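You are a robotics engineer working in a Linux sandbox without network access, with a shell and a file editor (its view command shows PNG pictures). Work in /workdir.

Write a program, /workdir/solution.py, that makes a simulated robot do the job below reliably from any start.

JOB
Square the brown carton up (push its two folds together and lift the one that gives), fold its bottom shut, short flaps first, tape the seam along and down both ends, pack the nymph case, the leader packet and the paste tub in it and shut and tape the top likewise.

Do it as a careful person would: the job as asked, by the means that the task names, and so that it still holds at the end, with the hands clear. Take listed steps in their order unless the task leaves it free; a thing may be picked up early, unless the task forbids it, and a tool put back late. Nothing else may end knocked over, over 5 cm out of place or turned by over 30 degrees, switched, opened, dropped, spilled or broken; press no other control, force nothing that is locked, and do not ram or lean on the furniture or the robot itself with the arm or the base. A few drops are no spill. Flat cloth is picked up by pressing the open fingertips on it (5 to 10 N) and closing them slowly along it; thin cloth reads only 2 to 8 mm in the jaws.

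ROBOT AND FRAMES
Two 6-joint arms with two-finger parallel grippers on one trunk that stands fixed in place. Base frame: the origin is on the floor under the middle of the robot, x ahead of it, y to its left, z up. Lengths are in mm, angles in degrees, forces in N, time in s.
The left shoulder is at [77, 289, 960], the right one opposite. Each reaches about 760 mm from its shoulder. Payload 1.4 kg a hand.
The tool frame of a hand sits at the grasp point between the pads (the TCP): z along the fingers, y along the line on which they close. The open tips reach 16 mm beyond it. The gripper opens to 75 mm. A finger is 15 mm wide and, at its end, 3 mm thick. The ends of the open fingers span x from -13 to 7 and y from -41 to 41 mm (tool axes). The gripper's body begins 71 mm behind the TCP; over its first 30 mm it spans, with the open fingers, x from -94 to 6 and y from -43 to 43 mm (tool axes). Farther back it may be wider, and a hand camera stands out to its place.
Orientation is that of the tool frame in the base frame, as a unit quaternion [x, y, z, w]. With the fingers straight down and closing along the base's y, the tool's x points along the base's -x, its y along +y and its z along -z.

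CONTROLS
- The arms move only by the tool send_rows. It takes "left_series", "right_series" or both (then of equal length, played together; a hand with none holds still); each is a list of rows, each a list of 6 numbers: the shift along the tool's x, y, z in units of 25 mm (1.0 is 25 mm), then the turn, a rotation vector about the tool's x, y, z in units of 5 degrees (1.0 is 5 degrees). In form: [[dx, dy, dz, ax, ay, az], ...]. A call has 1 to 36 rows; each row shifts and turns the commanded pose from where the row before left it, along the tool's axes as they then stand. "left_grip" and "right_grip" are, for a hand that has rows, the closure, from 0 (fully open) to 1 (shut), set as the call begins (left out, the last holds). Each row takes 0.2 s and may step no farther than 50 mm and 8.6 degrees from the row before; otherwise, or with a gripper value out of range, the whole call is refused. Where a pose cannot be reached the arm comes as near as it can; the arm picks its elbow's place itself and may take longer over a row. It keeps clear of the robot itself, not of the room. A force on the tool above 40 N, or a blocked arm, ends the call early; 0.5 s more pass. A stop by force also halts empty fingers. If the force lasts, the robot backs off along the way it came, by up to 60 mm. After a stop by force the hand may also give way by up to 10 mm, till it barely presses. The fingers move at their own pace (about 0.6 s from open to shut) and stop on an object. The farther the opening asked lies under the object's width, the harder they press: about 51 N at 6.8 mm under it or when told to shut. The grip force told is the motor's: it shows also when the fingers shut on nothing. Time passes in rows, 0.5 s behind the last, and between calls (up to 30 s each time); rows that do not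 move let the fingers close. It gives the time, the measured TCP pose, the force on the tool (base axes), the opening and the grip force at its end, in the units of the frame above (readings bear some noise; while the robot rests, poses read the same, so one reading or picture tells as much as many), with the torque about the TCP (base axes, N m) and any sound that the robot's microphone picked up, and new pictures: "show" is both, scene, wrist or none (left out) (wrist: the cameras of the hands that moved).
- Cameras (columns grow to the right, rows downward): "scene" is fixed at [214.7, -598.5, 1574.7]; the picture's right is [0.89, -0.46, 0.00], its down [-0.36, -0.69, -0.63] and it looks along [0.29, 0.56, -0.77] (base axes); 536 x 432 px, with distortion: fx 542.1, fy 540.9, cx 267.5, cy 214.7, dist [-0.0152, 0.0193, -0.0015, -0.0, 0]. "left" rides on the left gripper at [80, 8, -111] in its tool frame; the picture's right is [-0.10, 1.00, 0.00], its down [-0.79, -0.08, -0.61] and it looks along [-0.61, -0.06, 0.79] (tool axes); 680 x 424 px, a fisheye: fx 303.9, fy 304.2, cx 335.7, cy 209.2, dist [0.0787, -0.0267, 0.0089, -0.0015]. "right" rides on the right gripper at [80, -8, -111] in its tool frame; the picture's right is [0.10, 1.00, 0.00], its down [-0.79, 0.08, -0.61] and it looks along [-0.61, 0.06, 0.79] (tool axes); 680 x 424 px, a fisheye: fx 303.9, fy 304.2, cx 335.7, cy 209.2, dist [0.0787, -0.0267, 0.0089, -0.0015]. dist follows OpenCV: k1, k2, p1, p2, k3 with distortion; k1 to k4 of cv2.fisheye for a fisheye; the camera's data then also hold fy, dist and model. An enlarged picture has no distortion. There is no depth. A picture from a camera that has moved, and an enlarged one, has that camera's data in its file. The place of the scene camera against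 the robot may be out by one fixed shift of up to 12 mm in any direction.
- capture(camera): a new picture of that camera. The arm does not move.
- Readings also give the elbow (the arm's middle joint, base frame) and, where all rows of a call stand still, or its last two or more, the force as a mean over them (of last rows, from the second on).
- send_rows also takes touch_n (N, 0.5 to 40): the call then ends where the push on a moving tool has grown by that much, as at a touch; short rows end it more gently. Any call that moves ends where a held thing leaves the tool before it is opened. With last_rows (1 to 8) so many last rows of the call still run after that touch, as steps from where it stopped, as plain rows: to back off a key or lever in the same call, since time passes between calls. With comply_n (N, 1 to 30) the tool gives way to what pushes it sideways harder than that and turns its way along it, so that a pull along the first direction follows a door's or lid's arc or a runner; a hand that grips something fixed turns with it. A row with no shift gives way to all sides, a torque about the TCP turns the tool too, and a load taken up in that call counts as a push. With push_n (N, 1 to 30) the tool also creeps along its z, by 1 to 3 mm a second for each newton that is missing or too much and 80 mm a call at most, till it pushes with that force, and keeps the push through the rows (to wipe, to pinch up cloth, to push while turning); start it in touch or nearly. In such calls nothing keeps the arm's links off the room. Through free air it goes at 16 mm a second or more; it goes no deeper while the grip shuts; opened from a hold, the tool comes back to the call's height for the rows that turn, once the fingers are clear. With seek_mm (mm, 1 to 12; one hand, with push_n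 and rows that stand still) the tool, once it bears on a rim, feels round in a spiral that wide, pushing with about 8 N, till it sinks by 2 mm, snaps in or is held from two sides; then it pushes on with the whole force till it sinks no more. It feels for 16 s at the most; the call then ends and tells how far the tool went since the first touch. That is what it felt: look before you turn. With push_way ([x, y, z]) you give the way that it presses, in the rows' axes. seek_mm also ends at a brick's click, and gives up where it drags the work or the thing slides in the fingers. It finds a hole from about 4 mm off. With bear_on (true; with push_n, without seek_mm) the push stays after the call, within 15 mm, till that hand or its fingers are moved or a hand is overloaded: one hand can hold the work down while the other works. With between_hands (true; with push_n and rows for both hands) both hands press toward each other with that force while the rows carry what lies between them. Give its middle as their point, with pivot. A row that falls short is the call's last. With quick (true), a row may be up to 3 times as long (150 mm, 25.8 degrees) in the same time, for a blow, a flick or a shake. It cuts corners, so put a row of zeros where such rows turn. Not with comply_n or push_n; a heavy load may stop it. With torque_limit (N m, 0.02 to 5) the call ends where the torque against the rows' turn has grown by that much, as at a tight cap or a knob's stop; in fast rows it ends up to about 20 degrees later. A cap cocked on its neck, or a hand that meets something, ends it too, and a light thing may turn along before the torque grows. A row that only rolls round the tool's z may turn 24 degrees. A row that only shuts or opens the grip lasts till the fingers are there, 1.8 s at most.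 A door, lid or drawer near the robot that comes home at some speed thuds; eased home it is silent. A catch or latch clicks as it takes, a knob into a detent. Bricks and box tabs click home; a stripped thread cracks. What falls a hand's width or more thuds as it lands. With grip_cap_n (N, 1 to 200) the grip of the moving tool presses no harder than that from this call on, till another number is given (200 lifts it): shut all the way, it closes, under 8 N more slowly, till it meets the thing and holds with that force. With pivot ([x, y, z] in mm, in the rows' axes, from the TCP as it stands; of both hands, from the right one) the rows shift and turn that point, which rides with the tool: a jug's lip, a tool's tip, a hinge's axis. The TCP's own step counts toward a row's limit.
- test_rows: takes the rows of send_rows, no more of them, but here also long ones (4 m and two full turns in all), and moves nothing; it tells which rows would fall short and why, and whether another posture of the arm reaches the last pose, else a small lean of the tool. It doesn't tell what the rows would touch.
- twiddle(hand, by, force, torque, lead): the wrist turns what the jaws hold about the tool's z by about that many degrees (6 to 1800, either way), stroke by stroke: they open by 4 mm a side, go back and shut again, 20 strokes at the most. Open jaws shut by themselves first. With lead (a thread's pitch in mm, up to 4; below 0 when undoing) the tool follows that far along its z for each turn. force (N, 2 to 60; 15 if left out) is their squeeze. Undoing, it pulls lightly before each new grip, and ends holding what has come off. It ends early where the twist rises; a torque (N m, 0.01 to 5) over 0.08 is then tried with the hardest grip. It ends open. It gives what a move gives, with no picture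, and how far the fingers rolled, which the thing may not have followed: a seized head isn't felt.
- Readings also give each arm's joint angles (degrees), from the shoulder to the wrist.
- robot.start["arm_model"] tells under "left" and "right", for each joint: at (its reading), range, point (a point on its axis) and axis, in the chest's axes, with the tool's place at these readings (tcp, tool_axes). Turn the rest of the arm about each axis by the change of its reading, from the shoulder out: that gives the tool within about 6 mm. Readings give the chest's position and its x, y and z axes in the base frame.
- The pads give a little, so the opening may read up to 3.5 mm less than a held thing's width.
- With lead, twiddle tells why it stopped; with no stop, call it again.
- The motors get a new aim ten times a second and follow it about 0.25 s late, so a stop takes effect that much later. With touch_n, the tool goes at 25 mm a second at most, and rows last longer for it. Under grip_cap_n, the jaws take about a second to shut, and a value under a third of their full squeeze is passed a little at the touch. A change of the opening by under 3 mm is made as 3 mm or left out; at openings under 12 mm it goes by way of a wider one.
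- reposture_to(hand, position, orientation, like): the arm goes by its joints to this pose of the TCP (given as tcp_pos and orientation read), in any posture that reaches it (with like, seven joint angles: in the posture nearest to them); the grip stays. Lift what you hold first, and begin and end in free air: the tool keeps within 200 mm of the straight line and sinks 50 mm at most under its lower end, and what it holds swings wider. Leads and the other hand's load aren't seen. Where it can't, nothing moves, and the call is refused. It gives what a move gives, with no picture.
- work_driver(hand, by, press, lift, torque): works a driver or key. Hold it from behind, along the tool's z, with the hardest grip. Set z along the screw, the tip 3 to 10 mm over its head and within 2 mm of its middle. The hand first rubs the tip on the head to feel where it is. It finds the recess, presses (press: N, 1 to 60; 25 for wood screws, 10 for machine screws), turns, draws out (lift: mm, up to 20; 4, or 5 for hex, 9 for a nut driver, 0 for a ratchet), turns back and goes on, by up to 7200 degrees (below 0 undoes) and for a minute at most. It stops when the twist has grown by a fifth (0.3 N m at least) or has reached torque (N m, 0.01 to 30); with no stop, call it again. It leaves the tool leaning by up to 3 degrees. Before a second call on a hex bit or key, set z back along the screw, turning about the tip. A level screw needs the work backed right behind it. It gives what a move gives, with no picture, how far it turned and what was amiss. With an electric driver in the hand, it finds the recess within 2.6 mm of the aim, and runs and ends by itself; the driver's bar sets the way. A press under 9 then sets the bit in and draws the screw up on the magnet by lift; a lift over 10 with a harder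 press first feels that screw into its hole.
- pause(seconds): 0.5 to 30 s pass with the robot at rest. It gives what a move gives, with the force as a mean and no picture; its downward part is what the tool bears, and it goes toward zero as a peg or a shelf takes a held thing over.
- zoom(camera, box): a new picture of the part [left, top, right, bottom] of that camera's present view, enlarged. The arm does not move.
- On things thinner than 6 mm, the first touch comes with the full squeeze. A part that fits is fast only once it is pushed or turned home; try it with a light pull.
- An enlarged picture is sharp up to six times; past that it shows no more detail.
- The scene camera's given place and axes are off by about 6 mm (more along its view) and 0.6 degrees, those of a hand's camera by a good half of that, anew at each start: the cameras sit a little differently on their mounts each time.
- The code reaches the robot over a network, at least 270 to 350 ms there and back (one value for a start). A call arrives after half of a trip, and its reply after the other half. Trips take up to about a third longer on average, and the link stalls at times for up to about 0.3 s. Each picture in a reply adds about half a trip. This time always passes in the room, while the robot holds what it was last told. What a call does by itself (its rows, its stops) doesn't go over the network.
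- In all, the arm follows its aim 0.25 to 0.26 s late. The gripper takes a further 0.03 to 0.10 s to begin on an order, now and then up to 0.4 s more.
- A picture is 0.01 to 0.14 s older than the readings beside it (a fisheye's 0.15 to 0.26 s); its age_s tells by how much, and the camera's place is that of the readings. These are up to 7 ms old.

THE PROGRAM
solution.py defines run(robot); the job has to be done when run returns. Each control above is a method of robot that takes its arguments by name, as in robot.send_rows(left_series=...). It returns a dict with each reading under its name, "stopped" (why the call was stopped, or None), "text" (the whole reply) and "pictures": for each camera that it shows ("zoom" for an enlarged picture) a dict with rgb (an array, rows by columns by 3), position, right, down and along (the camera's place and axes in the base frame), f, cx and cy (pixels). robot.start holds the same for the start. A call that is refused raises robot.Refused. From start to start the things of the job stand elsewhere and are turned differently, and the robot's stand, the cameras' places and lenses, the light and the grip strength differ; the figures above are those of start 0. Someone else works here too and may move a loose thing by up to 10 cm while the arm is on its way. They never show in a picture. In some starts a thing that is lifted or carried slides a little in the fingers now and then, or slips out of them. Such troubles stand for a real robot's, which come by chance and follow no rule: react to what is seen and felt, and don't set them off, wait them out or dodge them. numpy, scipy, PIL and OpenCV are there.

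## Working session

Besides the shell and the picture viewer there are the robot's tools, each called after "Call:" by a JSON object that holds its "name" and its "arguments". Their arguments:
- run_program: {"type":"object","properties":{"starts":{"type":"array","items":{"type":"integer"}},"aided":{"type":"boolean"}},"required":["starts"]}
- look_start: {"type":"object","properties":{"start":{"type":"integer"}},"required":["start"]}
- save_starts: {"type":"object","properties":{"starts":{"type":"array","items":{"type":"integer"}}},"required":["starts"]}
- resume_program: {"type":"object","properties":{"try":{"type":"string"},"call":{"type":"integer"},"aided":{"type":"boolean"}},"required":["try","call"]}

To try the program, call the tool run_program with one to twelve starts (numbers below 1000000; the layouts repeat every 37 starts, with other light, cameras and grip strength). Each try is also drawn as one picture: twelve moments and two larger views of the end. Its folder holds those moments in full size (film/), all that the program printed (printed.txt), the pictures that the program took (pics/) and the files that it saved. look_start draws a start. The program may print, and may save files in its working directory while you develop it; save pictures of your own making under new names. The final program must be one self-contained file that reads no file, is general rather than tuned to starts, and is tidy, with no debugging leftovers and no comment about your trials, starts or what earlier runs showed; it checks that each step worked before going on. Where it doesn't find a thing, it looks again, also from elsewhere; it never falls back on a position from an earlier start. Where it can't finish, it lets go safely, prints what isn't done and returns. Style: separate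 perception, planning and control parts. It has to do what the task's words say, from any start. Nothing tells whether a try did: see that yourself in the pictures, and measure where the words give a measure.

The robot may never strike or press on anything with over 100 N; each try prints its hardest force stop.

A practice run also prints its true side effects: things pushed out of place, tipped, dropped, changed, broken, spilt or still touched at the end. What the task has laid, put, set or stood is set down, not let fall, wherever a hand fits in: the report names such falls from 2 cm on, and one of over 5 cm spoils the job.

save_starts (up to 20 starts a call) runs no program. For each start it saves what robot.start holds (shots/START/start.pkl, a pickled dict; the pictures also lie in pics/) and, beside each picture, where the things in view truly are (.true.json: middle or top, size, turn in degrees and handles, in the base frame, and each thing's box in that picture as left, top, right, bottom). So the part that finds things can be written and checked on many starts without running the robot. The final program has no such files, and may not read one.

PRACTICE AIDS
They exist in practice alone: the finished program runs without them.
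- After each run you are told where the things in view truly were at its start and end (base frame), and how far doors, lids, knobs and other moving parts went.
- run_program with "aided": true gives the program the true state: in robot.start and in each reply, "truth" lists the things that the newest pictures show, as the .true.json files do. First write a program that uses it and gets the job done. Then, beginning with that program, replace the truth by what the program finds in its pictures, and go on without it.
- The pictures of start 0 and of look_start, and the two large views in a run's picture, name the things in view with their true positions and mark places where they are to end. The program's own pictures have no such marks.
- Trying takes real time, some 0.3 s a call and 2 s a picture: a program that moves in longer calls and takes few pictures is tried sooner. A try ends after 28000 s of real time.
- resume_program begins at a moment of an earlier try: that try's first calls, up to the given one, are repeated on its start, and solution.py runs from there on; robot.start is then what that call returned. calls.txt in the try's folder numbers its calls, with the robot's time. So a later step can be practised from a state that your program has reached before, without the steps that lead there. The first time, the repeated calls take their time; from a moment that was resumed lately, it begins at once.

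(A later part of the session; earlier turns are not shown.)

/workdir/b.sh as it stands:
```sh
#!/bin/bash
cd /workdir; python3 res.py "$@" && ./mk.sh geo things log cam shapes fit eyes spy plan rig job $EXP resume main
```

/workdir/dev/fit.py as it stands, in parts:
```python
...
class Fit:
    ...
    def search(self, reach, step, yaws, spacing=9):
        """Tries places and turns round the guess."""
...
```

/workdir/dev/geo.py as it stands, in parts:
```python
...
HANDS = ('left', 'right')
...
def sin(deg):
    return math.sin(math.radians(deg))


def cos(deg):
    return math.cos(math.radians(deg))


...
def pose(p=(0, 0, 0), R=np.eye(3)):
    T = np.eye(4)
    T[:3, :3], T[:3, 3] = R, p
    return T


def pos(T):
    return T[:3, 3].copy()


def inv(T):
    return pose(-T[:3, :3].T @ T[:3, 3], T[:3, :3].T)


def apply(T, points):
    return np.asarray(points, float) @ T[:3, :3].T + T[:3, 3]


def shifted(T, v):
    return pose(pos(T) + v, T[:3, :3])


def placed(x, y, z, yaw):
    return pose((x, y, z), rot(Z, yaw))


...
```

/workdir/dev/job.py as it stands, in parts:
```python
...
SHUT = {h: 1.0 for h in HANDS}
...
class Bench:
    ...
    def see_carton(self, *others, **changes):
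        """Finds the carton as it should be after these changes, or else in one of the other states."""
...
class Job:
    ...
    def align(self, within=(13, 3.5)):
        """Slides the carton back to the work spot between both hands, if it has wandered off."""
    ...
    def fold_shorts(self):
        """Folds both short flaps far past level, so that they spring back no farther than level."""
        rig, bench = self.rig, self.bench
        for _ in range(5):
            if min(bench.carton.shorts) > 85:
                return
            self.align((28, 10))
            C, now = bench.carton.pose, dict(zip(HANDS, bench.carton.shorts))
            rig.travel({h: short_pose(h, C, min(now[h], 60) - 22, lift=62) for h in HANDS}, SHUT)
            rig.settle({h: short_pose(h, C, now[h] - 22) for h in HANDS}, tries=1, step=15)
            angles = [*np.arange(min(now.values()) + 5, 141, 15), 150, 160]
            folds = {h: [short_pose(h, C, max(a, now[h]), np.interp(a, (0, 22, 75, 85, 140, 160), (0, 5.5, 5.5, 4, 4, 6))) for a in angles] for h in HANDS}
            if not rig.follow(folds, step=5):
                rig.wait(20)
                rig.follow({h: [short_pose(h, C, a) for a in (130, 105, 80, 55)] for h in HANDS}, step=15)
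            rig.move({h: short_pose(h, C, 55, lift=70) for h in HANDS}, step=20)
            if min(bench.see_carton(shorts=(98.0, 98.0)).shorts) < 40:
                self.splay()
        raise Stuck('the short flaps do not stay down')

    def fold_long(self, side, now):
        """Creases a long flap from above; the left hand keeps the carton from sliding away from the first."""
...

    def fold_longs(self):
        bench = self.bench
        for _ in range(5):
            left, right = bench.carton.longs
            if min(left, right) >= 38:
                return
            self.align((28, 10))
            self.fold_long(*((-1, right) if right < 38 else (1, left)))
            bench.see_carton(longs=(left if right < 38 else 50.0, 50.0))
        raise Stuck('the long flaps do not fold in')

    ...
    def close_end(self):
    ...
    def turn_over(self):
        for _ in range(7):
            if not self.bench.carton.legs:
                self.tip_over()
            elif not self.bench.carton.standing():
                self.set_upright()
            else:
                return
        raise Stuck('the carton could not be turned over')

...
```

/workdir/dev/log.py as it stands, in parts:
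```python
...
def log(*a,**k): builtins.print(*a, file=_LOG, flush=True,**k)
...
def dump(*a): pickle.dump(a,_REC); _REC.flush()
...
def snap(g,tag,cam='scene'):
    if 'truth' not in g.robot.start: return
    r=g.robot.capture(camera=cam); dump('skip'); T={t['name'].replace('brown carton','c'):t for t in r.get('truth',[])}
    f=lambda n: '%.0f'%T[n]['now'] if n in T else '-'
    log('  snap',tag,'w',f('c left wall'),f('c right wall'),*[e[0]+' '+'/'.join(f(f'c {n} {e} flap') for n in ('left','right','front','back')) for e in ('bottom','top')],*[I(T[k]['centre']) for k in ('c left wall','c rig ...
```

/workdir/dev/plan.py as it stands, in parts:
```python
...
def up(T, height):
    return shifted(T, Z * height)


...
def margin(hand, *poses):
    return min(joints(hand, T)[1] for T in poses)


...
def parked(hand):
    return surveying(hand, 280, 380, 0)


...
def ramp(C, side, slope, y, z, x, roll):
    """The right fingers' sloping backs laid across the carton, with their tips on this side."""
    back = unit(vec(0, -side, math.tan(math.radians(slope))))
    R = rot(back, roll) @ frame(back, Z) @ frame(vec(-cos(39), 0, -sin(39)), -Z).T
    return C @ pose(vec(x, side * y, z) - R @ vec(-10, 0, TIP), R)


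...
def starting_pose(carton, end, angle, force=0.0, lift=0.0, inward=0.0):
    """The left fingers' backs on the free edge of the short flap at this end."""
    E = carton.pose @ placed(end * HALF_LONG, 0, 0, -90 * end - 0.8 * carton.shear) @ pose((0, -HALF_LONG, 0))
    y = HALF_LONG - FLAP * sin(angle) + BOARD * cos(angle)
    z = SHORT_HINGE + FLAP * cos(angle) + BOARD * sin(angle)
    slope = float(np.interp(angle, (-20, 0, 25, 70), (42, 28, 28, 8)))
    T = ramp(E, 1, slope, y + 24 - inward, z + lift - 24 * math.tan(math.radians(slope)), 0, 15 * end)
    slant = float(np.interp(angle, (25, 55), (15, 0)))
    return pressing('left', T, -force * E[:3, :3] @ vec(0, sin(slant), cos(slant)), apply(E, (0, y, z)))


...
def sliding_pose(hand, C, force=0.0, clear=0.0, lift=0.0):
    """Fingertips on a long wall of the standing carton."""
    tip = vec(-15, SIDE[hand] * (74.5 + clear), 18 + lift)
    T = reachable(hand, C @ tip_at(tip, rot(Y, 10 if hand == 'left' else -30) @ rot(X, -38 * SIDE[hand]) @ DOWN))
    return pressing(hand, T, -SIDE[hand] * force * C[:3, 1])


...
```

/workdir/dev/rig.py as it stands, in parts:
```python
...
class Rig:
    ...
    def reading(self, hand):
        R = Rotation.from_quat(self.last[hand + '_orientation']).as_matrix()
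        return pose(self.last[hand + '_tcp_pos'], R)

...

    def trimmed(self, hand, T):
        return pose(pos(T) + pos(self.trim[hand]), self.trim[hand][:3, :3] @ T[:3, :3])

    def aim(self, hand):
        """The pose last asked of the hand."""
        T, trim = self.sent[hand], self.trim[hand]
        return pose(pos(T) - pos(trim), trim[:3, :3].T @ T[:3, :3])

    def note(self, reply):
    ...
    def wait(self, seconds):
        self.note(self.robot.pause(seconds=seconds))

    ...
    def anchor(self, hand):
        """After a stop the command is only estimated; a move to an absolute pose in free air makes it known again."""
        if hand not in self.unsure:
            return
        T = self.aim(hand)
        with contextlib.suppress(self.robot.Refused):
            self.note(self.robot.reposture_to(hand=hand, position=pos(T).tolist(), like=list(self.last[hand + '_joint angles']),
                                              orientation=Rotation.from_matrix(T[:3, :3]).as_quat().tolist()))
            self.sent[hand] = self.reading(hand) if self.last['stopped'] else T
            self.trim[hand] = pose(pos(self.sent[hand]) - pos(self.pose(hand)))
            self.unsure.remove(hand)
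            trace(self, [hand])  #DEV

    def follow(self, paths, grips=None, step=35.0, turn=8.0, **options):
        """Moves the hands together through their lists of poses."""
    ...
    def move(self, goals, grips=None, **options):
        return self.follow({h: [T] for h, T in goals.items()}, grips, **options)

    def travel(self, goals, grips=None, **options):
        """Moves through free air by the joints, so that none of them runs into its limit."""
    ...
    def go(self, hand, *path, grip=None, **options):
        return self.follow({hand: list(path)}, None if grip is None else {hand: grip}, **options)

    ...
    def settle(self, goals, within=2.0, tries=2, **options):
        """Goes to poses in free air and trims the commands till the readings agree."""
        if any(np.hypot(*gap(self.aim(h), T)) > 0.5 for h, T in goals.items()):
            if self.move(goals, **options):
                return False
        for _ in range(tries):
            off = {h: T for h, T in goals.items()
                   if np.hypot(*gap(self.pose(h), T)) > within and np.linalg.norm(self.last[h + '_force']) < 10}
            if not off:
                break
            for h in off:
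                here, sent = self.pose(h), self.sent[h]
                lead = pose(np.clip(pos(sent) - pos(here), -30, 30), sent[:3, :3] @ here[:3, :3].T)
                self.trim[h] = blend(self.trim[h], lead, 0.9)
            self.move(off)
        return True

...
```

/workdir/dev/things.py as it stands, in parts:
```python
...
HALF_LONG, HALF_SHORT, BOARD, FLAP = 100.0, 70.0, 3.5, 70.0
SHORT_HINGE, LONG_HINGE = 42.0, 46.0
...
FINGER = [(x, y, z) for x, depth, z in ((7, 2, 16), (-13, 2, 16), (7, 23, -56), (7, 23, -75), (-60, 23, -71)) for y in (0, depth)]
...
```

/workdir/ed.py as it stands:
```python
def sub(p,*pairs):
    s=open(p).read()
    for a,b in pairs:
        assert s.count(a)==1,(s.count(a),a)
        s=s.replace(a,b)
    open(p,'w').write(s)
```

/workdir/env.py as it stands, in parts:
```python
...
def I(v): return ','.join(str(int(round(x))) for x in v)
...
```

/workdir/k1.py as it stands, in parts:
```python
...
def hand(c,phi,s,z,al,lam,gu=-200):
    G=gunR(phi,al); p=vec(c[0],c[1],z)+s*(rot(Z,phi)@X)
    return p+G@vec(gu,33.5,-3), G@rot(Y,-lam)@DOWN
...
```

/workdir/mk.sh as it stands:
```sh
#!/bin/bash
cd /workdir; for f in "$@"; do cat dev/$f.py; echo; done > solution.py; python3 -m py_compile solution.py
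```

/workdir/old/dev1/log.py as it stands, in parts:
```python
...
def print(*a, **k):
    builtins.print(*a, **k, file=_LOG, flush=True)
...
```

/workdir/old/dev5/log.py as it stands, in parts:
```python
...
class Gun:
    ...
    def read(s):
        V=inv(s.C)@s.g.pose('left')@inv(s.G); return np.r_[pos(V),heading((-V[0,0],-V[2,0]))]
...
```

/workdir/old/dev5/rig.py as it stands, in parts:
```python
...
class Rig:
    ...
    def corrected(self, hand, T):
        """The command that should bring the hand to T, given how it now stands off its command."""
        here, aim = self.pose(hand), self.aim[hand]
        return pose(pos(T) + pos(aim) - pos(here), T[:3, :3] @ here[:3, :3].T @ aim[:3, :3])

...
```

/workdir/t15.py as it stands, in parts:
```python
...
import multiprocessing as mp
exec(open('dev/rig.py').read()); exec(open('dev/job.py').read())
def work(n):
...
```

```bash
cd /workdir; export OMP_NUM_THREADS=1; python3 - <<'E'
import glob,re
for f in sorted(glob.glob('runs/0[6-8]*/log.txt')):
    L=open(f).read().split('\n')
    k=[i for i,l in enumerate(L) if ' start_shorts l' in l]
    if not k: continue
    before=[l for l in L[:k[0]] if 'fit_carton' in l]; j=k[0]
    F=0
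    while j<len(L) and 'fit_carton' not in L[j]:
        m=re.search(r'start_shorts l \S+ d(\S+) r\S+ F(\S+)',L[j]); j+=1
        if m and int(m[2].split(',')[2])>F: F=int(m[2].split(',')[2]); d=m[1]
    def tr(l):
        m=re.search(r'(\d+,-?\d+),\d+ yaw(\S+) sh(\S+) S(\S+),(\S+) L(\S+),(\S+) (err.* f(\S+))?',l)
        if not m: return '?'
        e=[int(x) for x in m[9].split(',')] if m[9] else [0]*5
        return f'{m[1]} yaw{m[2]} sh%d S%d,%d L%d,%d'%tuple(int(m[i+3])-e[i] for i in range(5))
    print(f.split('/')[1],tr(before[-1]) if before else '','|F',F,d,'|',tr(L[j]) if j<len(L) else '')
E
```

```text
071_start10 ? |F 5 10,0,8 | ?
076_start0 ? |F 6 7,4,8 | ?
076_start18 ? |F 5 8,2,8 | ?
076_start3 ? |F 5 8,0,6 | ?
077_start0 ? |F 4 3,5,8 | ?
077_start17 ? |F 6 6,3,15 | ?
077_start18 ? |F 4 9,1,10 | ?
077_start3 ? |F 4 6,1,9 | ?
078_start0 ? |F 5 6,1,8 | ?
078_start17 ? |F 6 5,2,14 | ?
078_start18 ? |F 5 9,1,6 | ?
078_start3 ? |F 7 8,-3,9 | ?
079_start0 ? |F 5 6,5,6 | ?
079_start17 ? |F 6 6,2,13 | ?
079_start18 ? |F 4 9,1,9 | ?
079_start3 ? |F 4 7,0,9 | ?
080_start17  |F 6 6,2,13 | ?
081_start0  |F 6 6,5,6 | ?
083_start10 374,39 yaw47 sh9 S0,0 L0,-5 |F 4 8,-1,6 | 377,40 yaw44 sh3 S40,0 L-1,-5
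086_start37 450,15 yaw40 sh8 S0,0 L1,-4 |F 4 13,-1,12 | 449,17 yaw36 sh3 S40,0 L-2,-4
086_start40 364,79 yaw52 sh16 S0,0 L1,-3 |F 4 9,7,7 | 361,93 yaw39 sh4 S37,0 L-2,-3
086_start54 354,44 yaw51 sh12 S0,0 L1,-4 |F 6 8,3,10 | 349,52 yaw45 sh4 S38,0 L-1,-3
086_start55 393,37 yaw48 sh19 S0,0 L0,-2 |F 6 12,2,11 | 387,51 yaw36 sh4 S37,0 L-1,-3
086_start59 422,37 yaw44 sh23 S0,0 L0,-2 |F 4 -7,-3,9 | 406,54 yaw27 sh3 S41,0 L-1,-3
087_start1 408,32 yaw43 sh13 S0,0 L1,-5 |F 26 9,6,27 | 407,30 yaw38 sh17 S20,0 L-15,-4
087_start11 409,32 yaw45 sh17 S0,1 L0,-3 |F 28 7,2,23 | 424,31 yaw53 sh21 S31,0 L-24,-3
087_start19 449,15 yaw42 sh14 S0,0 L1,-2 |F 26 11,3,27 | 455,10 yaw43 sh17 S21,0 L-18,-2
087_start37 450,15 yaw41 sh9 S0,0 L1,-4 |F 4 12,-1,12 | 448,16 yaw37 sh3 S40,0 L-2,-5
087_start59 420,37 yaw44 sh23 S0,0 L1,-3 |F 26 2,-3,33 | 412,44 yaw39 sh17 S23,0 L-14,-2
087_start7 353,81 yaw54 sh13 S0,0 L1,-4 |F 5 9,0,9 | 350,86 yaw48 sh4 S37,0 L-1,-4
```

```bash
cd /workdir; export OMP_NUM_THREADS=1; cat > e1.py <<'E'
from ed import sub
sub('dev/rig.py',
("""    def trimmed(self, hand, T):
        return pose(pos(T) + pos(self.trim[hand]), self.trim[hand][:3, :3] @ T[:3, :3])

    def aim(self, hand):
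        \"\"\"The pose last asked of the hand.\"\"\"
        T, trim = self.sent[hand], self.trim[hand]
        return pose(pos(T) - pos(trim), trim[:3, :3].T @ T[:3, :3])
""","""    def misread(self, hand, T):
        return pos(self.calibration.corrected(hand, T)) - pos(T)

    def trimmed(self, hand, T):
        \"\"\"The command that brings the hand to a pose, in spite of its sag and the readings' errors.\"\"\"
        T = shifted(T, -self.misread(hand, shifted(T, -self.misread(hand, T))))
        return pose(pos(T) + pos(self.trim[hand]), self.trim[hand][:3, :3] @ T[:3, :3])

    def aim(self, hand):
        \"\"\"The pose last asked of the hand.\"\"\"
        T, trim = self.sent[hand], self.trim[hand]
        T = pose(pos(T) - pos(trim), trim[:3, :3].T @ T[:3, :3])
        return shifted(T, self.misread(hand, T))
"""),
("""        T = self.aim(hand)
        with contextlib.suppress(self.robot.Refused):""","""        T = self.sent[hand]
        with contextlib.suppress(self.robot.Refused):"""),
("self.trim[hand] = pose(pos(self.sent[hand]) - pos(self.pose(hand)))","self.trim[hand] = np.eye(4)"),
("here, sent = self.pose(h), self.sent[h]","here, sent = self.reading(h), self.sent[h]"),
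)
E
python3 e1.py; sed -n '/^def joints/,/^def forward/p' dev/geo.py; cat res.py; cat > dev/exp.py <<'E'
def experiment(job):
    rig,bench=job.rig,job.bench
    rig.unsure=set(HANDS); bench.see_carton()
    carton=bench.carton; end=1; first=0
    rig.travel({'left': starting_pose(carton, end, first, lift=45, inward=-12), 'right': parked('right')}, SHUT)
    rig.settle({'left': starting_pose(carton, end, first, lift=22, inward=-12)}, tries=1)
    for a,f in zip((first + 5, 12, 20, 30, 38, 45, 52, 60, 72), (3, 5, 6, 6, 6, 6, 6, 6, 6)):
        rig.go('left', starting_pose(carton, end, a, f, inward=5), step=4)
        snap(rig,a)
        if a in (30,45,60): rig.robot.zoom(camera='scene',box=[60,130,300,330]); dump('skip')
E
EXP=exp ./b.sh 087_start11 4 5
```

```text
def joints(hand, T):
    """Joint angles for a tool pose, and the margin to the limits (below 0: out of reach)."""
    s = SIDE[hand]
    w = apply(T, WRIST) - shoulder(hand)
    azimuth = heading(w)
    R = rot(Z, -azimuth) @ T[:3, :3]
    yaw = math.degrees(math.asin(np.clip(R[1, 2], -1, 1)))
    pitch = wrap(math.degrees(math.atan2(-R[2, 2], R[0, 2])) - 90) + 90
    r = math.hypot(w[0], w[1]) - 20 - 74 * cos(pitch)
    h = w[2] + 74 * sin(pitch)
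    d, a, b = math.hypot(r, h), UPPER_ARM, FOREARM
    elbow = math.acos(np.clip((a * a + b * b - d * d) / (2 * a * b), -1, 1))
    lift = math.atan2(h, r) + math.acos(np.clip((a * a + d * d - b * b) / (2 * a * d), -1, 1))
    q2 = 90 - math.degrees(lift)
    q3 = 180 - math.degrees(elbow - math.atan2(60, 245))
    roll = heading((rot(Y, pitch) @ rot(Z, yaw) @ frame(X, -Z)).T @ R[:, 0])
    q = vec(-s * azimuth, q2, q3, pitch - q2 - q3 + 90, 90 + s * yaw, -s * roll)
    return q, min(np.min(q - LIMITS[:, 0]), np.min(LIMITS[:, 1] - q), a + b - d)


def forward(hand, q):
"""res.py RUN STEP[@CLOCK] [LAST] -> dev/resume.py ; res.py - 0 LAST for a fresh run"""
import sys,glob,pickle,zlib
def recs(d):
    f=open(d+'/rec.pkl','rb')
    while True:
        try: yield pickle.load(f)
        except EOFError: return
if __name__=='__main__':
    last=int(sys.argv[3]) if len(sys.argv)>3 else 99; st=''
    if sys.argv[1]!='-':
        d=sorted(glob.glob(f'/workdir/runs/{sys.argv[1]}*'))[0]; k,_,t=sys.argv[2].partition('@')
        if t:
            S=dict(bench={})
            for r in recs(d):
                if r[0]=='state':
                    if r[1]['clock']>float(t)+.3: break
                    S=r[1]
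                if r[0]=='move':
                    if r[2]['clock']>float(t)+.3: break
                    S['sent']=r[1]
                    if len(r)>5: S['trim']=r[5]
                if r[0]=='call' and r[4] is not None:
                    if r[1] in('fit_carton','follow'): S['bench'].update(carton=r[4],flat=None)
                    if r[1]=="find" and r[3][0]=="tape gun": S['bench']['gun']=r[4]
            S['k']=int(k); S['clock']=float(t)
        else: S=[r[1] for r in recs(d) if r[0]=='state' and r[1]['k']==int(k)][0]
        st=zlib.compress(pickle.dumps(S)).hex()
        L=[l.split() for l in open(d+'/calls.txt') if l.split() and l.split()[0].isdigit()]
        print(d.split('/')[-1],min(L,key=lambda l:abs(float(l[1])-S['clock'])))
    open('/workdir/dev/resume.py','w').write(f'STATE={st!r}\nLAST={last}\n')
087_start11 ['162', '363.6', 's', 'pause']
```

```bash
cd /workdir; python3 - <<'E'
from ed import sub
sub('dev/rig.py',("""        T = self.sent[hand]
        with contextlib.suppress(self.robot.Refused):""","""        T = self.aim(hand)
        with contextlib.suppress(self.robot.Refused):"""))
E
EXP=exp ./b.sh 087_start11 4 5
```

```text
087_start11 ['162', '363.6', 's', 'pause']
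```

Call:
{"name": "resume_program", "arguments": {"try": "087_start11", "call": 162, "aided": true}}

```text
start 11: the program ran to its end; ended at 401 s after 30 calls; force stops 0; side effects: swap carton left bottom is still touched; swap carton front bottom is still touched; picture: runs/091_start11/film.png
truly, at the start (base frame, mm): brown carton middle [390.0, 297.0, 732.0], turned -80.0 degrees; nymph case middle [524.0, 7.0, 743.0], turned 94.0 degrees; brown carton inside top [351.0, 290.0, 803.0], turned -80.0 degrees; leader packet middle [388.0, -159.0, 744.0], turned 59.0 degrees; paste tub middle [369.0, -15.0, 746.0], turned 108.0 degrees; spool nut middle [510.0, -455.0, 775.0], turned -90.0 degrees; reel spool middle [510.0, -455.0, 759.0], turned -130.0 degrees; reel frame middle [516.0, -455.0, 754.0], turned -90.0 degrees; scrap tray middle [510.0, -255.0, 741.0], turned -87.0 degrees; brown carton left bottom flap middle [309.0, 314.0, 738.0], turned to 0.0 degrees (shut 90.0, open 0.0); brown carton front bottom flap middle [310.0, 283.0, 732.0], turned to 0.0 degrees (shut 90.0, open 0.0); brown carton back bottom flap middle [334.0, 145.0, 741.0], turned to 0.0 degrees (shut 90.0, open 0.0); brown carton left wall middle [385.0, 327.0, 738.0], turned to 2.0 degrees (shut 90.0, open 0.0); brown carton back wall middle [415.0, 159.0, 741.0], turned to 178.0 degrees (shut 90.0, open 0.0); brown carton right bottom flap middle [344.0, 116.0, 734.0], turned to -0.0 degrees (shut 90.0, open 0.0); brown carton right wall middle [420.0, 130.0, 734.0], turned to 2.0 degrees (shut 90.0, open 0.0)
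truly, at the end (base frame, mm): brown carton middle [386.0, 70.0, 842.0], turned -129.0 degrees; nymph case middle [407.0, -358.0, 743.0], turned -9.0 degrees; leader packet middle [401.0, -453.0, 744.0], turned -28.0 degrees; paste tub middle [409.0, -585.0, 746.0], turned 25.0 degrees; brown carton left bottom flap middle [453.0, 73.0, 905.0], turned to 57.6 degrees (shut 90.0, open 0.0); brown carton front bottom flap middle [364.0, 87.0, 912.0], turned to -45.8 degrees (shut 90.0, open 0.0); brown carton left wall middle [481.0, 85.0, 844.0], turned to 64.0 degrees (shut 90.0, open 0.0); brown carton back bottom flap middle [448.0, -58.0, 928.0], turned to -3.2 degrees (shut 90.0, open 0.0); brown carton back wall middle [449.0, -58.0, 846.0], turned to 116.0 degrees (shut 90.0, open 0.0); brown carton left top flap middle [483.0, 83.0, 767.0], turned to 0.0 degrees (shut 90.0, open 0.0); brown carton front top flap middle [377.0, 77.0, 763.0], turned to -22.6 degrees (shut 90.0, open 0.0); brown carton right bottom flap middle [351.0, -72.0, 922.0], turned to 0.1 degrees (shut 90.0, open 0.0); brown carton right wall middle [353.0, -73.0, 844.0], turned to 64.0 degrees (shut 90.0, open 0.0); brown carton back top flap middle [450.0, -59.0, 765.0], turned to 1.9 degrees (shut 90.0, open 0.0); brown carton right top flap middle [354.0, -75.0, 767.0], turned to -1.2 degrees (shut 90.0, open 0.0); carton leaflet middle [731.0, 249.0, 863.0], turned -90.0 degrees
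truly, parts that move: brown carton left bottom flap turns from 90 (shut) to 0 (open) degrees: 0 at the start, 0 to 57.6 on the way, 57.6 at the end; brown carton front bottom flap turns from 90 (shut) to 0 (open) degrees: 0 at the start, -45.8 to 0.4 on the way, -45.8 at the end; brown carton back bottom flap turns from 90 (shut) to 0 (open) degrees: 0 at the start, -17.8 to 1.1 on the way, -3.2 at the end; brown carton left wall turns from 90 (shut) to 0 (open) degrees: 2 at the start, 2 to 135 on the way, 64 at the end; brown carton back wall turns from 90 (shut) to 0 (open) degrees: 178 at the start, 45 to 178 on the way, 116 at the end; brown carton right bottom flap turns from 90 (shut) to 0 (open) degrees: -0 at the start, -0 to 0.1 on the way, 0.1 at the end; brown carton right wall turns from 90 (shut) to 0 (open) degrees: 2 at the start, 2 to 135 on the way, 64 at the end; brown carton left top flap turns from 90 (shut) to 0 (open) degrees: 0 at the start, -0.6 to 3.5 on the way, 0 at the end
```

```bash
cd /workdir; cut -c1-130 runs/091_start11/log.txt; ls runs/091_start11/pics | tail -14; python3 - <<'E'
import cv2,glob,numpy as np
fs=sorted(glob.glob('/workdir/runs/091_start11/pics/*zoom*.png'))
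cv2.imwrite('/workdir/view/a.png',np.hstack([cv2.resize(cv2.imread(f),(480,400)) for f in fs]))
E
```

```text
== 4 exp
#369 watch l 327,171,1070 d1,0,-2 r0,-1,1 F0,0,-2 w75 m13 r 332,-105,1072 d6,3,0 r1,0,-1 F-3,-1,-1 w74 m15   
#370 watch l 327,166,1077 d3,0,1 r0,-1,0 F-2,0,-1 w75 m11   
#371 watch r 326,-101,1072 d3,2,0 r1,0,0 F3,1,2 w74 m14   
  > fit_carton v0 408,31,846 yaw45 sh18 S-1,1 L2,-1 err -4,-1 0 f1,-1,1,2,2 [1148 0.96 0.82]
#378 experiment l 510,131,1006 d-4,1,0 r-1,1,1 F-1,1,0 w0 m2 r 283,-380,1036 d3,0,1 r0,-1,1 F1,0,1 w0 m8   
#379 experiment l 519,127,989 d4,-2,5 r-1,-1,0 F-4,1,-1 w0 m2   
#380 experiment l 515,130,984 d-1,1,-1 r0,1,0 F0,0,1 w0 m1   
#383 experiment l 496,121,960 d7,4,4 r1,-2,0 F3,1,8 w0 m4   
  snap 5 w 72 72 b 2/0/0/-3 t 1/0/-0/2 486,101,846 342,-42,846
#385 experiment l 491,117,960 d13,4,8 r1,-3,0 F1,3,10 w0 m5   
  snap 12 w 73 73 b 7/0/0/-3 t 1/0/-1/3 487,100,846 342,-43,846
#387 experiment l 482,113,958 d15,4,10 r1,-4,0 F3,1,13 w0 m6   
  snap 20 w 73 73 b 14/0/-2/-3 t 1/0/-1/3 487,100,846 342,-43,846
#389 experiment l 470,106,954 d12,3,9 r1,-3,-1 F2,1,11 w0 m8   
  snap 30 w 73 73 b 27/0/-6/-3 t 1/0/-1/3 487,100,846 342,-43,846
#391 experiment l 461,101,950 d11,2,9 r1,-3,-1 F3,1,8 w0 m9   
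  snap 38 w 73 73 b 36/0/-9/-3 t 1/0/-1/3 487,100,846 342,-43,846
#393 experiment l 455,98,947 d11,2,9 r1,-3,0 F3,1,8 w0 m10   
  snap 45 w 75 75 b 41/0/-10/-3 t 1/0/-0/2 486,99,846 340,-43,846
#395 experiment l 448,91,941 d9,-1,9 r1,-3,-1 F2,0,9 w0 m11   
  snap 52 w 80 80 b 49/0/-8/-3 t 1/0/1/1 485,99,846 332,-37,846
#397 experiment l 447,91,946 d14,3,20 r1,-5,0 F5,5,23 w0 m12   
  snap 60 w 73 73 b 40/0/-13/-3 t 1/0/-7/1 482,88,847 330,-47,847
#400 experiment l 436,88,936 d9,4,21 r4,-4,-2 F-2,5,24 w0 m13   
  snap 72 w 64 64 b 58/0/-46/-3 t 0/-1/-23/2 481,85,844 353,-73,844
== done
215_scene.json
215_scene.png
217_scene.json
217_scene.png
218_zoom.json
218_zoom.png
220_scene.json
220_scene.png
222_scene.json
222_scene.png
223_zoom.json
223_zoom.png
225_scene.json
225_scene.png
```

View /workdir/view/a.png

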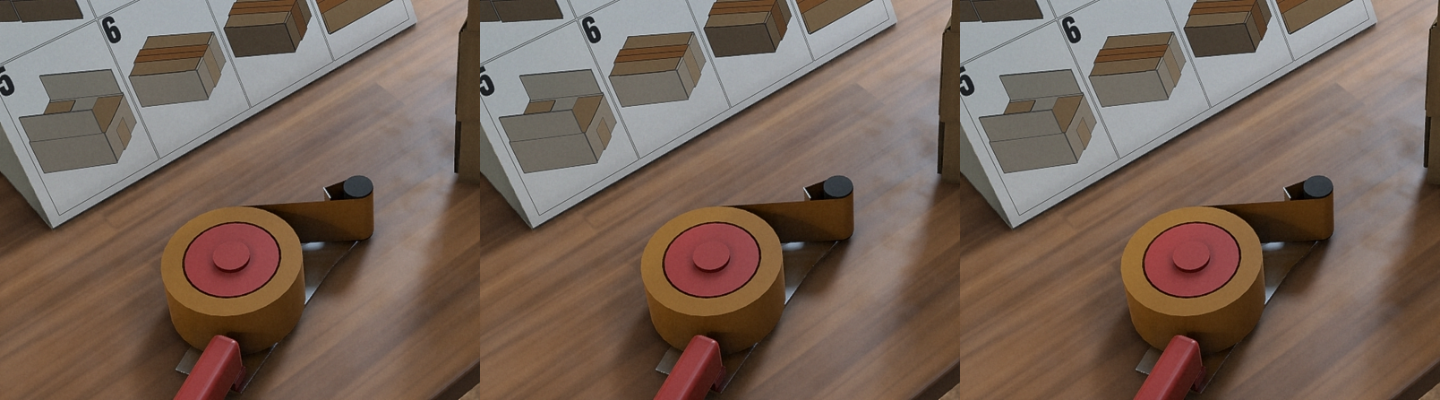

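```bash
cd /workdir; export OMP_NUM_THREADS=1; cat env.py; cat > t20.py <<'E'
from env import *
pts=np.array([(x,y,z) for x in (-94,-50,6) for y in (-43,43) for z in (-71,-101)]+[(x,y*s,z) for x,y,z in FINGER for s in (1,-1)],float)
def sp(carton,end,angle,k,roll):
    E = carton.pose @ placed(end * HALF_LONG, 0, 0, -90 * end - k * carton.shear) @ pose((0, -HALF_LONG, 0))
    y = HALF_LONG - FLAP * sin(angle) + BOARD * cos(angle)
    z = SHORT_HINGE + FLAP * cos(angle) + BOARD * sin(angle)
    slope = float(np.interp(angle, (-20, 0, 25, 70), (42, 28, 28, 8)))
    return ramp(E, 1, slope, y + 24 - 5, z - 24 * math.tan(math.radians(slope)), 0, roll * end)
import collections
K=collections.namedtuple('K','pose shear')
for end in (1,-1):
  for k,roll in ((0.8,15),(0.3,15),(0,15),(0.3,25),(0.3,5)):
    s=f'end {end} k {k} roll {roll}: '
    for sh in ((20,0) if end>0 else (4,)):
      for a in (45,60,72):
        C=placed(409,32,846,45); T=sp(K(C,sh),end,a,k,roll); P=apply(inv(C)@T,pts); low=P[P[:,2]<122]
        s+=f' [{sh} {a}: {low[:,1].min():.0f}..{low[:,1].max():.0f}]'
    s+=' m '+' '.join(I([margin('left',up(sp(K(placed(x,y,846,yaw),sh),end,a,k,roll),l)) for a,l in ((0,22),(45,0),(72,0))]) for x,y,yaw,sh in (((409,32,45,20),(450,15,41,10),(353,81,54,13),(420,37,44,24)) if end>0 else ((406,54,27,3),(450,15,37,3),(353,81,48,3))))
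    print(s)
E
python3 t20.py
```

```text
import os,glob,pickle,sys
from res import recs
_src=''.join(open(f'/workdir/dev/{n}.py').read()+'\n' for n in ('geo','things','plan'))
exec(_src)
np.set_printoptions(precision=1, suppress=True, linewidth=200)
def I(v): return ','.join(str(int(round(x))) for x in v)
def rundir(r): return sorted(glob.glob(f'/workdir/runs/{r}*'))[0]
def rpose(r,h): return pose(r[h+'_tcp_pos'],Rotation.from_quat(r[h+'_orientation']).as_matrix())
end 1 k 0.8 roll 15:  [20 45: 4..10] [20 60: 8..87] [20 72: 8..99] [0 45: -2..5] [0 60: -2..45] [0 72: -38..53] m 3,10,13 7,13,15 16,26,33 -3,3,6
end 1 k 0.3 roll 15:  [20 45: 1..6] [20 60: 2..61] [20 72: -21..70] [0 45: -2..5] [0 60: -2..45] [0 72: -38..53] m 14,21,25 12,19,21 23,34,41 10,17,21
end 1 k 0 roll 15:  [20 45: -2..5] [20 60: -2..45] [20 72: -38..53] [0 45: -2..5] [0 60: -2..45] [0 72: -38..53] m 20,28,32 14,22,25 27,36,39 18,26,29
end 1 k 0.3 roll 25:  [20 45: 1..60] [20 60: 2..73] [20 72: -16..81] [0 45: -3..45] [0 60: -3..57] [0 72: -33..72] m 19,25,27 17,22,23 28,38,43 15,21,22
end 1 k 0.3 roll 5:  [20 45: 0..5] [20 60: -25..60] [20 72: -26..65] [0 45: -2..3] [0 60: -42..44] [0 72: -42..47] m 9,18,24 -9,15,20 18,27,31 6,14,19
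end -1 k 0.8 roll 15:  [4 45: -4..4] [4 60: -5..37] [4 72: -47..45] m 17,14,6 11,10,4 26,32,33
end -1 k 0.3 roll 15:  [4 45: -3..4] [4 60: -3..42] [4 72: -41..50] m 17,15,8 12,12,7 27,33,34
end -1 k 0 roll 15:  [4 45: -2..5] [4 60: -2..45] [4 72: -38..53] m 18,16,9 12,13,9 27,33,35
end -1 k 0.3 roll 25:  [4 45: -3..42] [4 60: -3..54] [4 72: -36..70] m 27,25,18 26,26,22 37,44,46
end -1 k 0.3 roll 5:  [4 45: -3..3] [4 60: -45..41] [4 72: -45..44] m 7,5,-3 -5,-6,-17 16,22,23
```

```bash
cd /workdir; sed -i 's/-90 \* end - 0.8 \* carton.shear/-90 * end - 0.15 * carton.shear/' dev/plan.py; sed -i '/zoom/d' dev/exp.py; EXP=exp ./b.sh 087_start11 4 5
```

```text
087_start11 ['162', '363.6', 's', 'pause']
```

Call:
{"name": "resume_program", "arguments": {"try": "087_start11", "call": 162, "aided": true}}

```text
start 11: the program ran to its end; ended at 399 s after 27 calls; force stops 0; side effects: swap carton left bottom is still touched; picture: runs/092_start11/film.png
truly, at the start (base frame, mm): brown carton middle [390.0, 297.0, 732.0], turned -80.0 degrees; nymph case middle [524.0, 7.0, 743.0], turned 94.0 degrees; brown carton inside top [351.0, 290.0, 803.0], turned -80.0 degrees; leader packet middle [388.0, -159.0, 744.0], turned 59.0 degrees; paste tub middle [369.0, -15.0, 746.0], turned 108.0 degrees; spool nut middle [510.0, -455.0, 775.0], turned -90.0 degrees; reel spool middle [510.0, -455.0, 759.0], turned -130.0 degrees; reel frame middle [516.0, -455.0, 754.0], turned -90.0 degrees; scrap tray middle [510.0, -255.0, 741.0], turned -87.0 degrees; brown carton left bottom flap middle [309.0, 314.0, 738.0], turned to 0.0 degrees (shut 90.0, open 0.0); brown carton front bottom flap middle [310.0, 283.0, 732.0], turned to 0.0 degrees (shut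 90.0, open 0.0); brown carton back bottom flap middle [334.0, 145.0, 741.0], turned to 0.0 degrees (shut 90.0, open 0.0); brown carton left wall middle [385.0, 327.0, 738.0], turned to 2.0 degrees (shut 90.0, open 0.0); brown carton back wall middle [415.0, 159.0, 741.0], turned to 178.0 degrees (shut 90.0, open 0.0); brown carton right bottom flap middle [344.0, 116.0, 734.0], turned to -0.0 degrees (shut 90.0, open 0.0); brown carton right wall middle [420.0, 130.0, 734.0], turned to 2.0 degrees (shut 90.0, open 0.0)
truly, at the end (base frame, mm): brown carton middle [367.0, 93.0, 846.0], turned -143.0 degrees; nymph case middle [407.0, -358.0, 743.0], turned -9.0 degrees; leader packet middle [401.0, -453.0, 744.0], turned -28.0 degrees; paste tub middle [409.0, -585.0, 746.0], turned 25.0 degrees; brown carton left bottom flap middle [460.0, 75.0, 900.0], turned to 70.0 degrees (shut 90.0, open 0.0); brown carton front bottom flap middle [366.0, 93.0, 928.0], turned to -1.5 degrees (shut 90.0, open 0.0); brown carton left wall middle [488.0, 94.0, 846.0], turned to 86.6 degrees (shut 90.0, open 0.0); brown carton back bottom flap middle [448.0, -29.0, 928.0], turned to -3.2 degrees (shut 90.0, open 0.0); brown carton back wall middle [447.0, -27.0, 846.0], turned to 93.4 degrees (shut 90.0, open 0.0); brown carton right bottom flap middle [325.0, -28.0, 924.0], turned to 0.1 degrees (shut 90.0, open 0.0); brown carton left top flap middle [488.0, 93.0, 769.0], turned to 1.2 degrees (shut 90.0, open 0.0); brown carton right wall middle [325.0, -28.0, 846.0], turned to 86.6 degrees (shut 90.0, open 0.0); brown carton front top flap middle [367.0, 93.0, 765.0], turned to -0.4 degrees (shut 90.0, open 0.0); brown carton back top flap middle [446.0, -26.0, 765.0], turned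 to 2.2 degrees (shut 90.0, open 0.0); brown carton right top flap middle [325.0, -28.0, 769.0], turned to 0.0 degrees (shut 90.0, open 0.0); carton leaflet middle [731.0, 249.0, 863.0], turned -90.0 degrees
truly, parts that move: brown carton left bottom flap turns from 90 (shut) to 0 (open) degrees: 0 at the start, 0 to 70 on the way, 70 at the end; brown carton front bottom flap turns from 90 (shut) to 0 (open) degrees: 0 at the start, -7.3 to 0.3 on the way, -1.5 at the end; brown carton back bottom flap turns from 90 (shut) to 0 (open) degrees: 0 at the start, -3.2 to 0 on the way, -3.2 at the end; brown carton left wall turns from 90 (shut) to 0 (open) degrees: 2 at the start, 2 to 86.6 on the way, 86.6 at the end; brown carton back wall turns from 90 (shut) to 0 (open) degrees: 178 at the start, 93.4 to 178 on the way, 93.4 at the end; brown carton right bottom flap turns from 90 (shut) to 0 (open) degrees: -0 at the start, -0 to 0.1 on the way, 0.1 at the end; brown carton right wall turns from 90 (shut) to 0 (open) degrees: 2 at the start, 2 to 86.6 on the way, 86.6 at the end; brown carton right top flap turns from 90 (shut) to 0 (open) degrees: 0 at the start, 0 to 0 on the way, 0 at the end
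```

```bash
cd /workdir; cut -c1-130 runs/092_start11/log.txt | tail -22
```

```text
#378 experiment l 507,136,1008 d-3,0,0 r0,1,1 F1,0,0 w0 m14 r 282,-381,1036 d2,-1,1 r0,-1,1 F1,0,0 w0 m8   
#380 experiment l 505,137,983 d-4,0,-1 r0,1,0 F1,-2,1 w0 m14   
#380 experiment l 510,135,983 d1,-2,-2 r0,0,0 F3,-1,1 w0 m14   
#383 experiment l 496,121,962 d9,1,5 r1,-3,0 F2,0,6 w0 m17   
  snap 5 w 72 72 b 0/0/0/-3 t 1/0/0/1 486,102,846 341,-41,846
#385 experiment l 491,117,961 d15,3,9 r1,-4,0 F2,1,8 w0 m18   
  snap 12 w 73 73 b 5/0/0/-3 t 1/0/0/2 486,101,846 341,-42,846
#387 experiment l 485,113,960 d17,5,12 r1,-5,0 F-3,4,5 w0 m19   
  snap 20 w 74 74 b 10/0/-0/-3 t 1/0/-0/2 486,100,846 341,-43,846
#389 experiment l 476,105,959 d17,5,14 r2,-5,0 F2,2,9 w0 m21   
  snap 30 w 75 75 b 18/0/-2/-3 t 1/0/-1/3 486,98,846 341,-45,846
#391 experiment l 467,99,956 d14,5,14 r1,-5,0 F0,3,9 w0 m23   
  snap 38 w 75 75 b 28/0/-5/-3 t 1/0/-1/4 486,97,846 341,-45,846
#393 experiment l 460,92,952 d12,3,14 r1,-4,0 F0,1,7 w0 m24   
  snap 45 w 77 77 b 35/0/-6/-3 t 1/0/-1/4 486,95,846 340,-46,846
#395 experiment l 456,88,949 d12,3,15 r1,-4,0 F-1,2,9 w0 m25   
  snap 52 w 78 78 b 41/0/-7/-3 t 1/0/-1/4 487,94,846 339,-46,846
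#396 experiment l 448,81,938 d9,1,11 r0,-3,0 F0,2,7 w0 m26   
  snap 60 w 84 84 b 54/0/-3/-3 t 1/0/-1/4 488,93,846 327,-32,846
#399 experiment l 440,74,923 d7,0,7 r0,-2,-1 F0,0,4 w0 m27   
  snap 72 w 87 87 b 70/0/-2/-3 t 1/0/-0/2 488,94,846 325,-28,846
== done
```

```bash
cd /workdir; python3 - <<'E'
from ed import sub
sub('dev/job.py',("""    def fold_longs(self):
""","""    def gather_longs(self):
        \"\"\"Squeezes the long flaps toward each other, as one that leans far outward does not yield to a press from above.\"\"\"
        rig, C = self.rig, self.bench.carton.pose

        def tips(clear, lift):
            return {h: sliding_pose(h, C, 0, clear, lift) for h in HANDS}

        rig.travel(tips(60, 130), SHUT)
        rig.settle(tips(50, 78), tries=1)
        rig.move(tips(-34, 76), step=6)
        rig.wait(5)
        rig.follow({h: [tips(20, 78)[h], tips(50, 130)[h]] for h in HANDS}, step=15)
        self.bench.see_carton(longs=(5.0, 5.0))

    def fold_longs(self):
"""),
("""            self.align((28, 10))
            self.fold_long(*((-1, right) if right < 38 else (1, left)))
            bench.see_carton(longs=(left if right < 38 else 50.0, 50.0))
""","""            self.align((28, 10))
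            if min(left, right) < -10 and max(left, right) < 20:
                self.gather_longs()
                continue
            self.fold_long(*((-1, right) if right < 38 else (1, left)))
            bench.see_carton(longs=(left if right < 38 else 50.0, 50.0))
"""),
("""        for _ in range(5):
            left, right = bench.carton.longs""","""        for _ in range(7):
            left, right = bench.carton.longs"""))
E
cat > dev/exp.py <<'E'
def experiment(job):
    rig,bench=job.rig,job.bench
    rig.unsure=set(HANDS); bench.see_carton()
    job.close_end()
E
grep -n "fit_carton v36" -B3 runs/087_start11/log.txt | cut -c1-80;  EXP=exp ./b.sh 087_start11 4@494 5
```

```text
194-#491 fold_shorts l 468,79,933 d5,-1,0 r0,-2,1 F-4,1,-1 w0 m30 r 357,-10,929 
195-#493 fold_shorts l 470,79,1005 d7,0,1 r-1,-2,1 F-3,0,-1 w0 m12 r 358,-8,1001
196-#496 watch l 329,174,1073 d5,2,1 r-1,0,0 F3,-2,1 w75 m12 r 329,-98,1072 d5,8
197:  > fit_carton v36 408,27,846 yaw30 sh5 S105,104 L-23,-5 err -2,-3 -1 f2,2,0
087_start11 ['199', '492.9', 's', 'send_rows']
```

Call:
{"name": "resume_program", "arguments": {"try": "087_start11", "call": 199, "aided": true}}

```text
start 11: the program ran to its end; ended at 806 s after 138 calls; force stops 0; side effects: none; picture: runs/093_start11/film.png
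truly, at the start (base frame, mm): brown carton middle [390.0, 297.0, 732.0], turned -80.0 degrees; nymph case middle [524.0, 7.0, 743.0], turned 94.0 degrees; brown carton inside top [351.0, 290.0, 803.0], turned -80.0 degrees; leader packet middle [388.0, -159.0, 744.0], turned 59.0 degrees; paste tub middle [369.0, -15.0, 746.0], turned 108.0 degrees; spool nut middle [510.0, -455.0, 775.0], turned -90.0 degrees; reel spool middle [510.0, -455.0, 759.0], turned -130.0 degrees; reel frame middle [516.0, -455.0, 754.0], turned -90.0 degrees; scrap tray middle [510.0, -255.0, 741.0], turned -87.0 degrees; brown carton left bottom flap middle [309.0, 314.0, 738.0], turned to 0.0 degrees (shut 90.0, open 0.0); brown carton front bottom flap middle [310.0, 283.0, 732.0], turned to 0.0 degrees (shut 90.0, open 0.0); brown carton back bottom flap middle [334.0, 145.0, 741.0], turned to 0.0 degrees (shut 90.0, open 0.0); brown carton left wall middle [385.0, 327.0, 738.0], turned to 2.0 degrees (shut 90.0, open 0.0); brown carton back wall middle [415.0, 159.0, 741.0], turned to 178.0 degrees (shut 90.0, open 0.0); brown carton right bottom flap middle [344.0, 116.0, 734.0], turned to -0.0 degrees (shut 90.0, open 0.0); brown carton right wall middle [420.0, 130.0, 734.0], turned to 2.0 degrees (shut 90.0, open 0.0)
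truly, at the end (base frame, mm): brown carton middle [380.0, 87.0, 846.0], turned -148.0 degrees; nymph case middle [407.0, -358.0, 743.0], turned -9.0 degrees; brown carton inside top [417.0, 26.0, 886.0], turned -148.0 degrees; leader packet middle [401.0, -453.0, 744.0], turned -28.0 degrees; paste tub middle [409.0, -585.0, 746.0], turned 25.0 degrees; brown carton left bottom flap middle [473.0, 61.0, 883.0], turned to 98.6 degrees (shut 90.0, open 0.0); brown carton left wall middle [504.0, 79.0, 846.0], turned to 89.4 degrees (shut 90.0, open 0.0); brown carton front bottom flap middle [398.0, 57.0, 891.0], turned to 90.9 degrees (shut 90.0, open 0.0); brown carton back bottom flap middle [435.0, -5.0, 892.0], turned to 90.0 degrees (shut 90.0, open 0.0); brown carton left top flap middle [504.0, 79.0, 769.0], turned to 0.1 degrees (shut 90.0, open 0.0); brown carton right bottom flap middle [360.0, -9.0, 880.0], turned to 102.8 degrees (shut 90.0, open 0.0); brown carton right wall middle [330.0, -28.0, 846.0], turned to 89.4 degrees (shut 90.0, open 0.0); brown carton back wall middle [454.0, -36.0, 846.0], turned to 90.6 degrees (shut 90.0, open 0.0); brown carton front top flap middle [377.0, 91.0, 765.0], turned to -7.2 degrees (shut 90.0, open 0.0); carton leaflet middle [731.0, 249.0, 863.0], turned -90.0 degrees; brown carton back top flap middle [453.0, -35.0, 765.0], turned to 1.7 degrees (shut 90.0, open 0.0)
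truly, parts that move: brown carton left bottom flap turns from 90 (shut) to 0 (open) degrees: 0 at the start, 0 to 158.9 on the way, 98.6 at the end; brown carton front bottom flap turns from 90 (shut) to 0 (open) degrees: 0 at the start, -45.3 to 90.9 on the way, 90.9 at the end; brown carton back bottom flap turns from 90 (shut) to 0 (open) degrees: 0 at the start, -8.8 to 90 on the way, 90 at the end; brown carton left wall turns from 90 (shut) to 0 (open) degrees: 2 at the start, 2 to 92.6 on the way, 89.4 at the end; brown carton back wall turns from 90 (shut) to 0 (open) degrees: 178 at the start, 87.4 to 178 on the way, 90.6 at the end; brown carton right bottom flap turns from 90 (shut) to 0 (open) degrees: -0 at the start, -0 to 169.5 on the way, 102.8 at the end; brown carton right wall turns from 90 (shut) to 0 (open) degrees: 2 at the start, 2 to 92.6 on the way, 89.4 at the end; brown carton right top flap turns from 90 (shut) to 0 (open) degrees: 0 at the start, -1 to 2.2 on the way, -0.8 at the end
```

```bash
cd /workdir; grep -E 'fit_carton|gather|fold_long |^tape|!' runs/093_start11/log.txt | cut -c1-125 | head -50
```

```text
  > fit_carton v0 401,22,846 yaw31 sh11 S118,23 L-24,-4 err -8,-9 -0 f8,15,-81,-1,1 !BAD [774 0.81 0.91]
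  > fit_carton v2 406,22,846 yaw26 sh3 S110,109 L-23,-5 err 1,-4 -0 f0,4,2,1,1 [1009 0.93 0.93]
#552 gather_longs l 335,149,1006 d3,2,0 r1,-1,0 F1,0,1 w0 m34 r 448,-119,1002 d-1,-1,-3 r0,0,1 F-4,0,-1 w0 m26   
#553 gather_longs l 336,137,957 d-1,-1,3 r0,0,0 F0,0,2 w0 m47 r 441,-109,951 d-4,-1,-2 r0,1,1 F0,-1,1 w0 m40   
#554 gather_longs l 340,137,955 d3,-1,1 r0,-1,0 F0,0,1 w0 m48 r 447,-107,953 d3,2,0 r1,-1,0 F-1,-1,1 w0 m41   
#558 gather_longs l 366,67,945 d-7,5,-7 r1,1,0 F-5,8,2 w0 m55 r 422,-39,946 d13,-6,-5 r-2,-3,-1 F5,-6,3 w0 m49   
#566 gather_longs l 346,136,1004 d10,-1,-3 r0,-1,1 F1,0,-3 w0 m36 r 453,-105,1005 d8,3,0 r0,-2,-1 F-4,-1,-1 w0 m29   
  > fit_carton v4 412,19,846 yaw26 sh1 S101,106 L13,11 err 1,-3 0 f1,4,3,1,2 [910 0.92 0.94]
#578 fold_long l 388,276,1004 d3,0,-2 r1,-1,0 F0,-1,1 w0 m14 r 456,-85,996 d2,4,-1 r1,0,-1 F-2,-3,-1 w0 m37   
#579 fold_long l 365,181,902 d-5,-4,0 r-1,0,-1 F-1,0,2 w0 m50   
#581 fold_long l 356,104,878 d0,-2,2 r-1,-1,0 F0,0,0 w0 m51   
#582 fold_long l 359,105,875 d3,-1,-1 r0,-1,0 F-3,0,0 w0 m51   
#584 fold_long l 365,92,874 d2,2,-2 r0,0,0 F-2,2,1 w0 m53   
#585 fold_long r 456,-86,985 d3,3,1 r1,0,-1 F1,1,1 w0 m40   
#586 fold_long r 454,-88,980 d1,1,-5 r0,0,0 F3,2,0 w0 m40   
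#589 fold_long r 427,-43,948 d10,-5,8 r-1,-4,0 F-2,-5,5 w0 m40   
#591 fold_long l 396,280,1002 d11,4,-5 r1,-2,2 F-3,-1,0 w0 m14   
#594 fold_long r 440,-50,906 d6,4,7 r1,-3,1 F-1,-2,7 w0 m27   
#602 fold_long r 444,-57,992 d2,1,-6 r1,-1,1 F0,0,-1 w0 m11   
  > fit_carton v6 417,15,846 yaw27 sh2 S101,107 L8,51 err 2,-4 -0 f0,5,4,2,1 [852 0.85 0.94]
#613 fold_long l 287,380,1032 d7,0,-3 r0,-1,0 F1,1,1 w0 m10 r 379,124,1020 d-3,-2,-2 r-1,-1,2 F-3,-3,-1 w0 m30   
#614 fold_long r 380,124,981 d-2,-2,-3 r-1,0,1 F1,1,0 w0 m30   
#615 fold_long r 383,127,984 d1,1,0 r0,-1,0 F-1,-1,0 w0 m29   
#619 fold_long r 408,68,947 d8,10,11 r2,-3,0 F2,3,5 w0 m33   
#622 fold_long r 415,51,906 d10,12,23 r5,-4,0 F-1,-2,13 w0 m28   
#630 fold_long r 423,58,991 d5,2,-2 r0,-1,-1 F2,1,-2 w0 m28   
  > fit_carton v8 419,10,846 yaw26 sh0 S100,107 L49,50 err 3,-4 -1 f0,4,4,-1,0 [795 0.83 0.92]
  > fit_carton v10 406,33,846 yaw30 sh0 S97,104 L52,51 err 1,-2 -0 f0,1,1,3,1 [820 0.84 0.92]
  > fit_carton v13 412,23,846 yaw30 sh-0 S98,98 L90,90 err 1,-1 -1 f-1,0,0,-1,6 [888 0.93 0.93]
tape [ True  True  True]
  > fit_carton v28 417,24,846 yaw31 sh1 S98,98 L90,90 err 0,-1 -0 f1,0,0,-1,0 [669 0.85 0.87]
tape seen [100. 100. 100.] ['96,104', '98,111', '32,46']
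```

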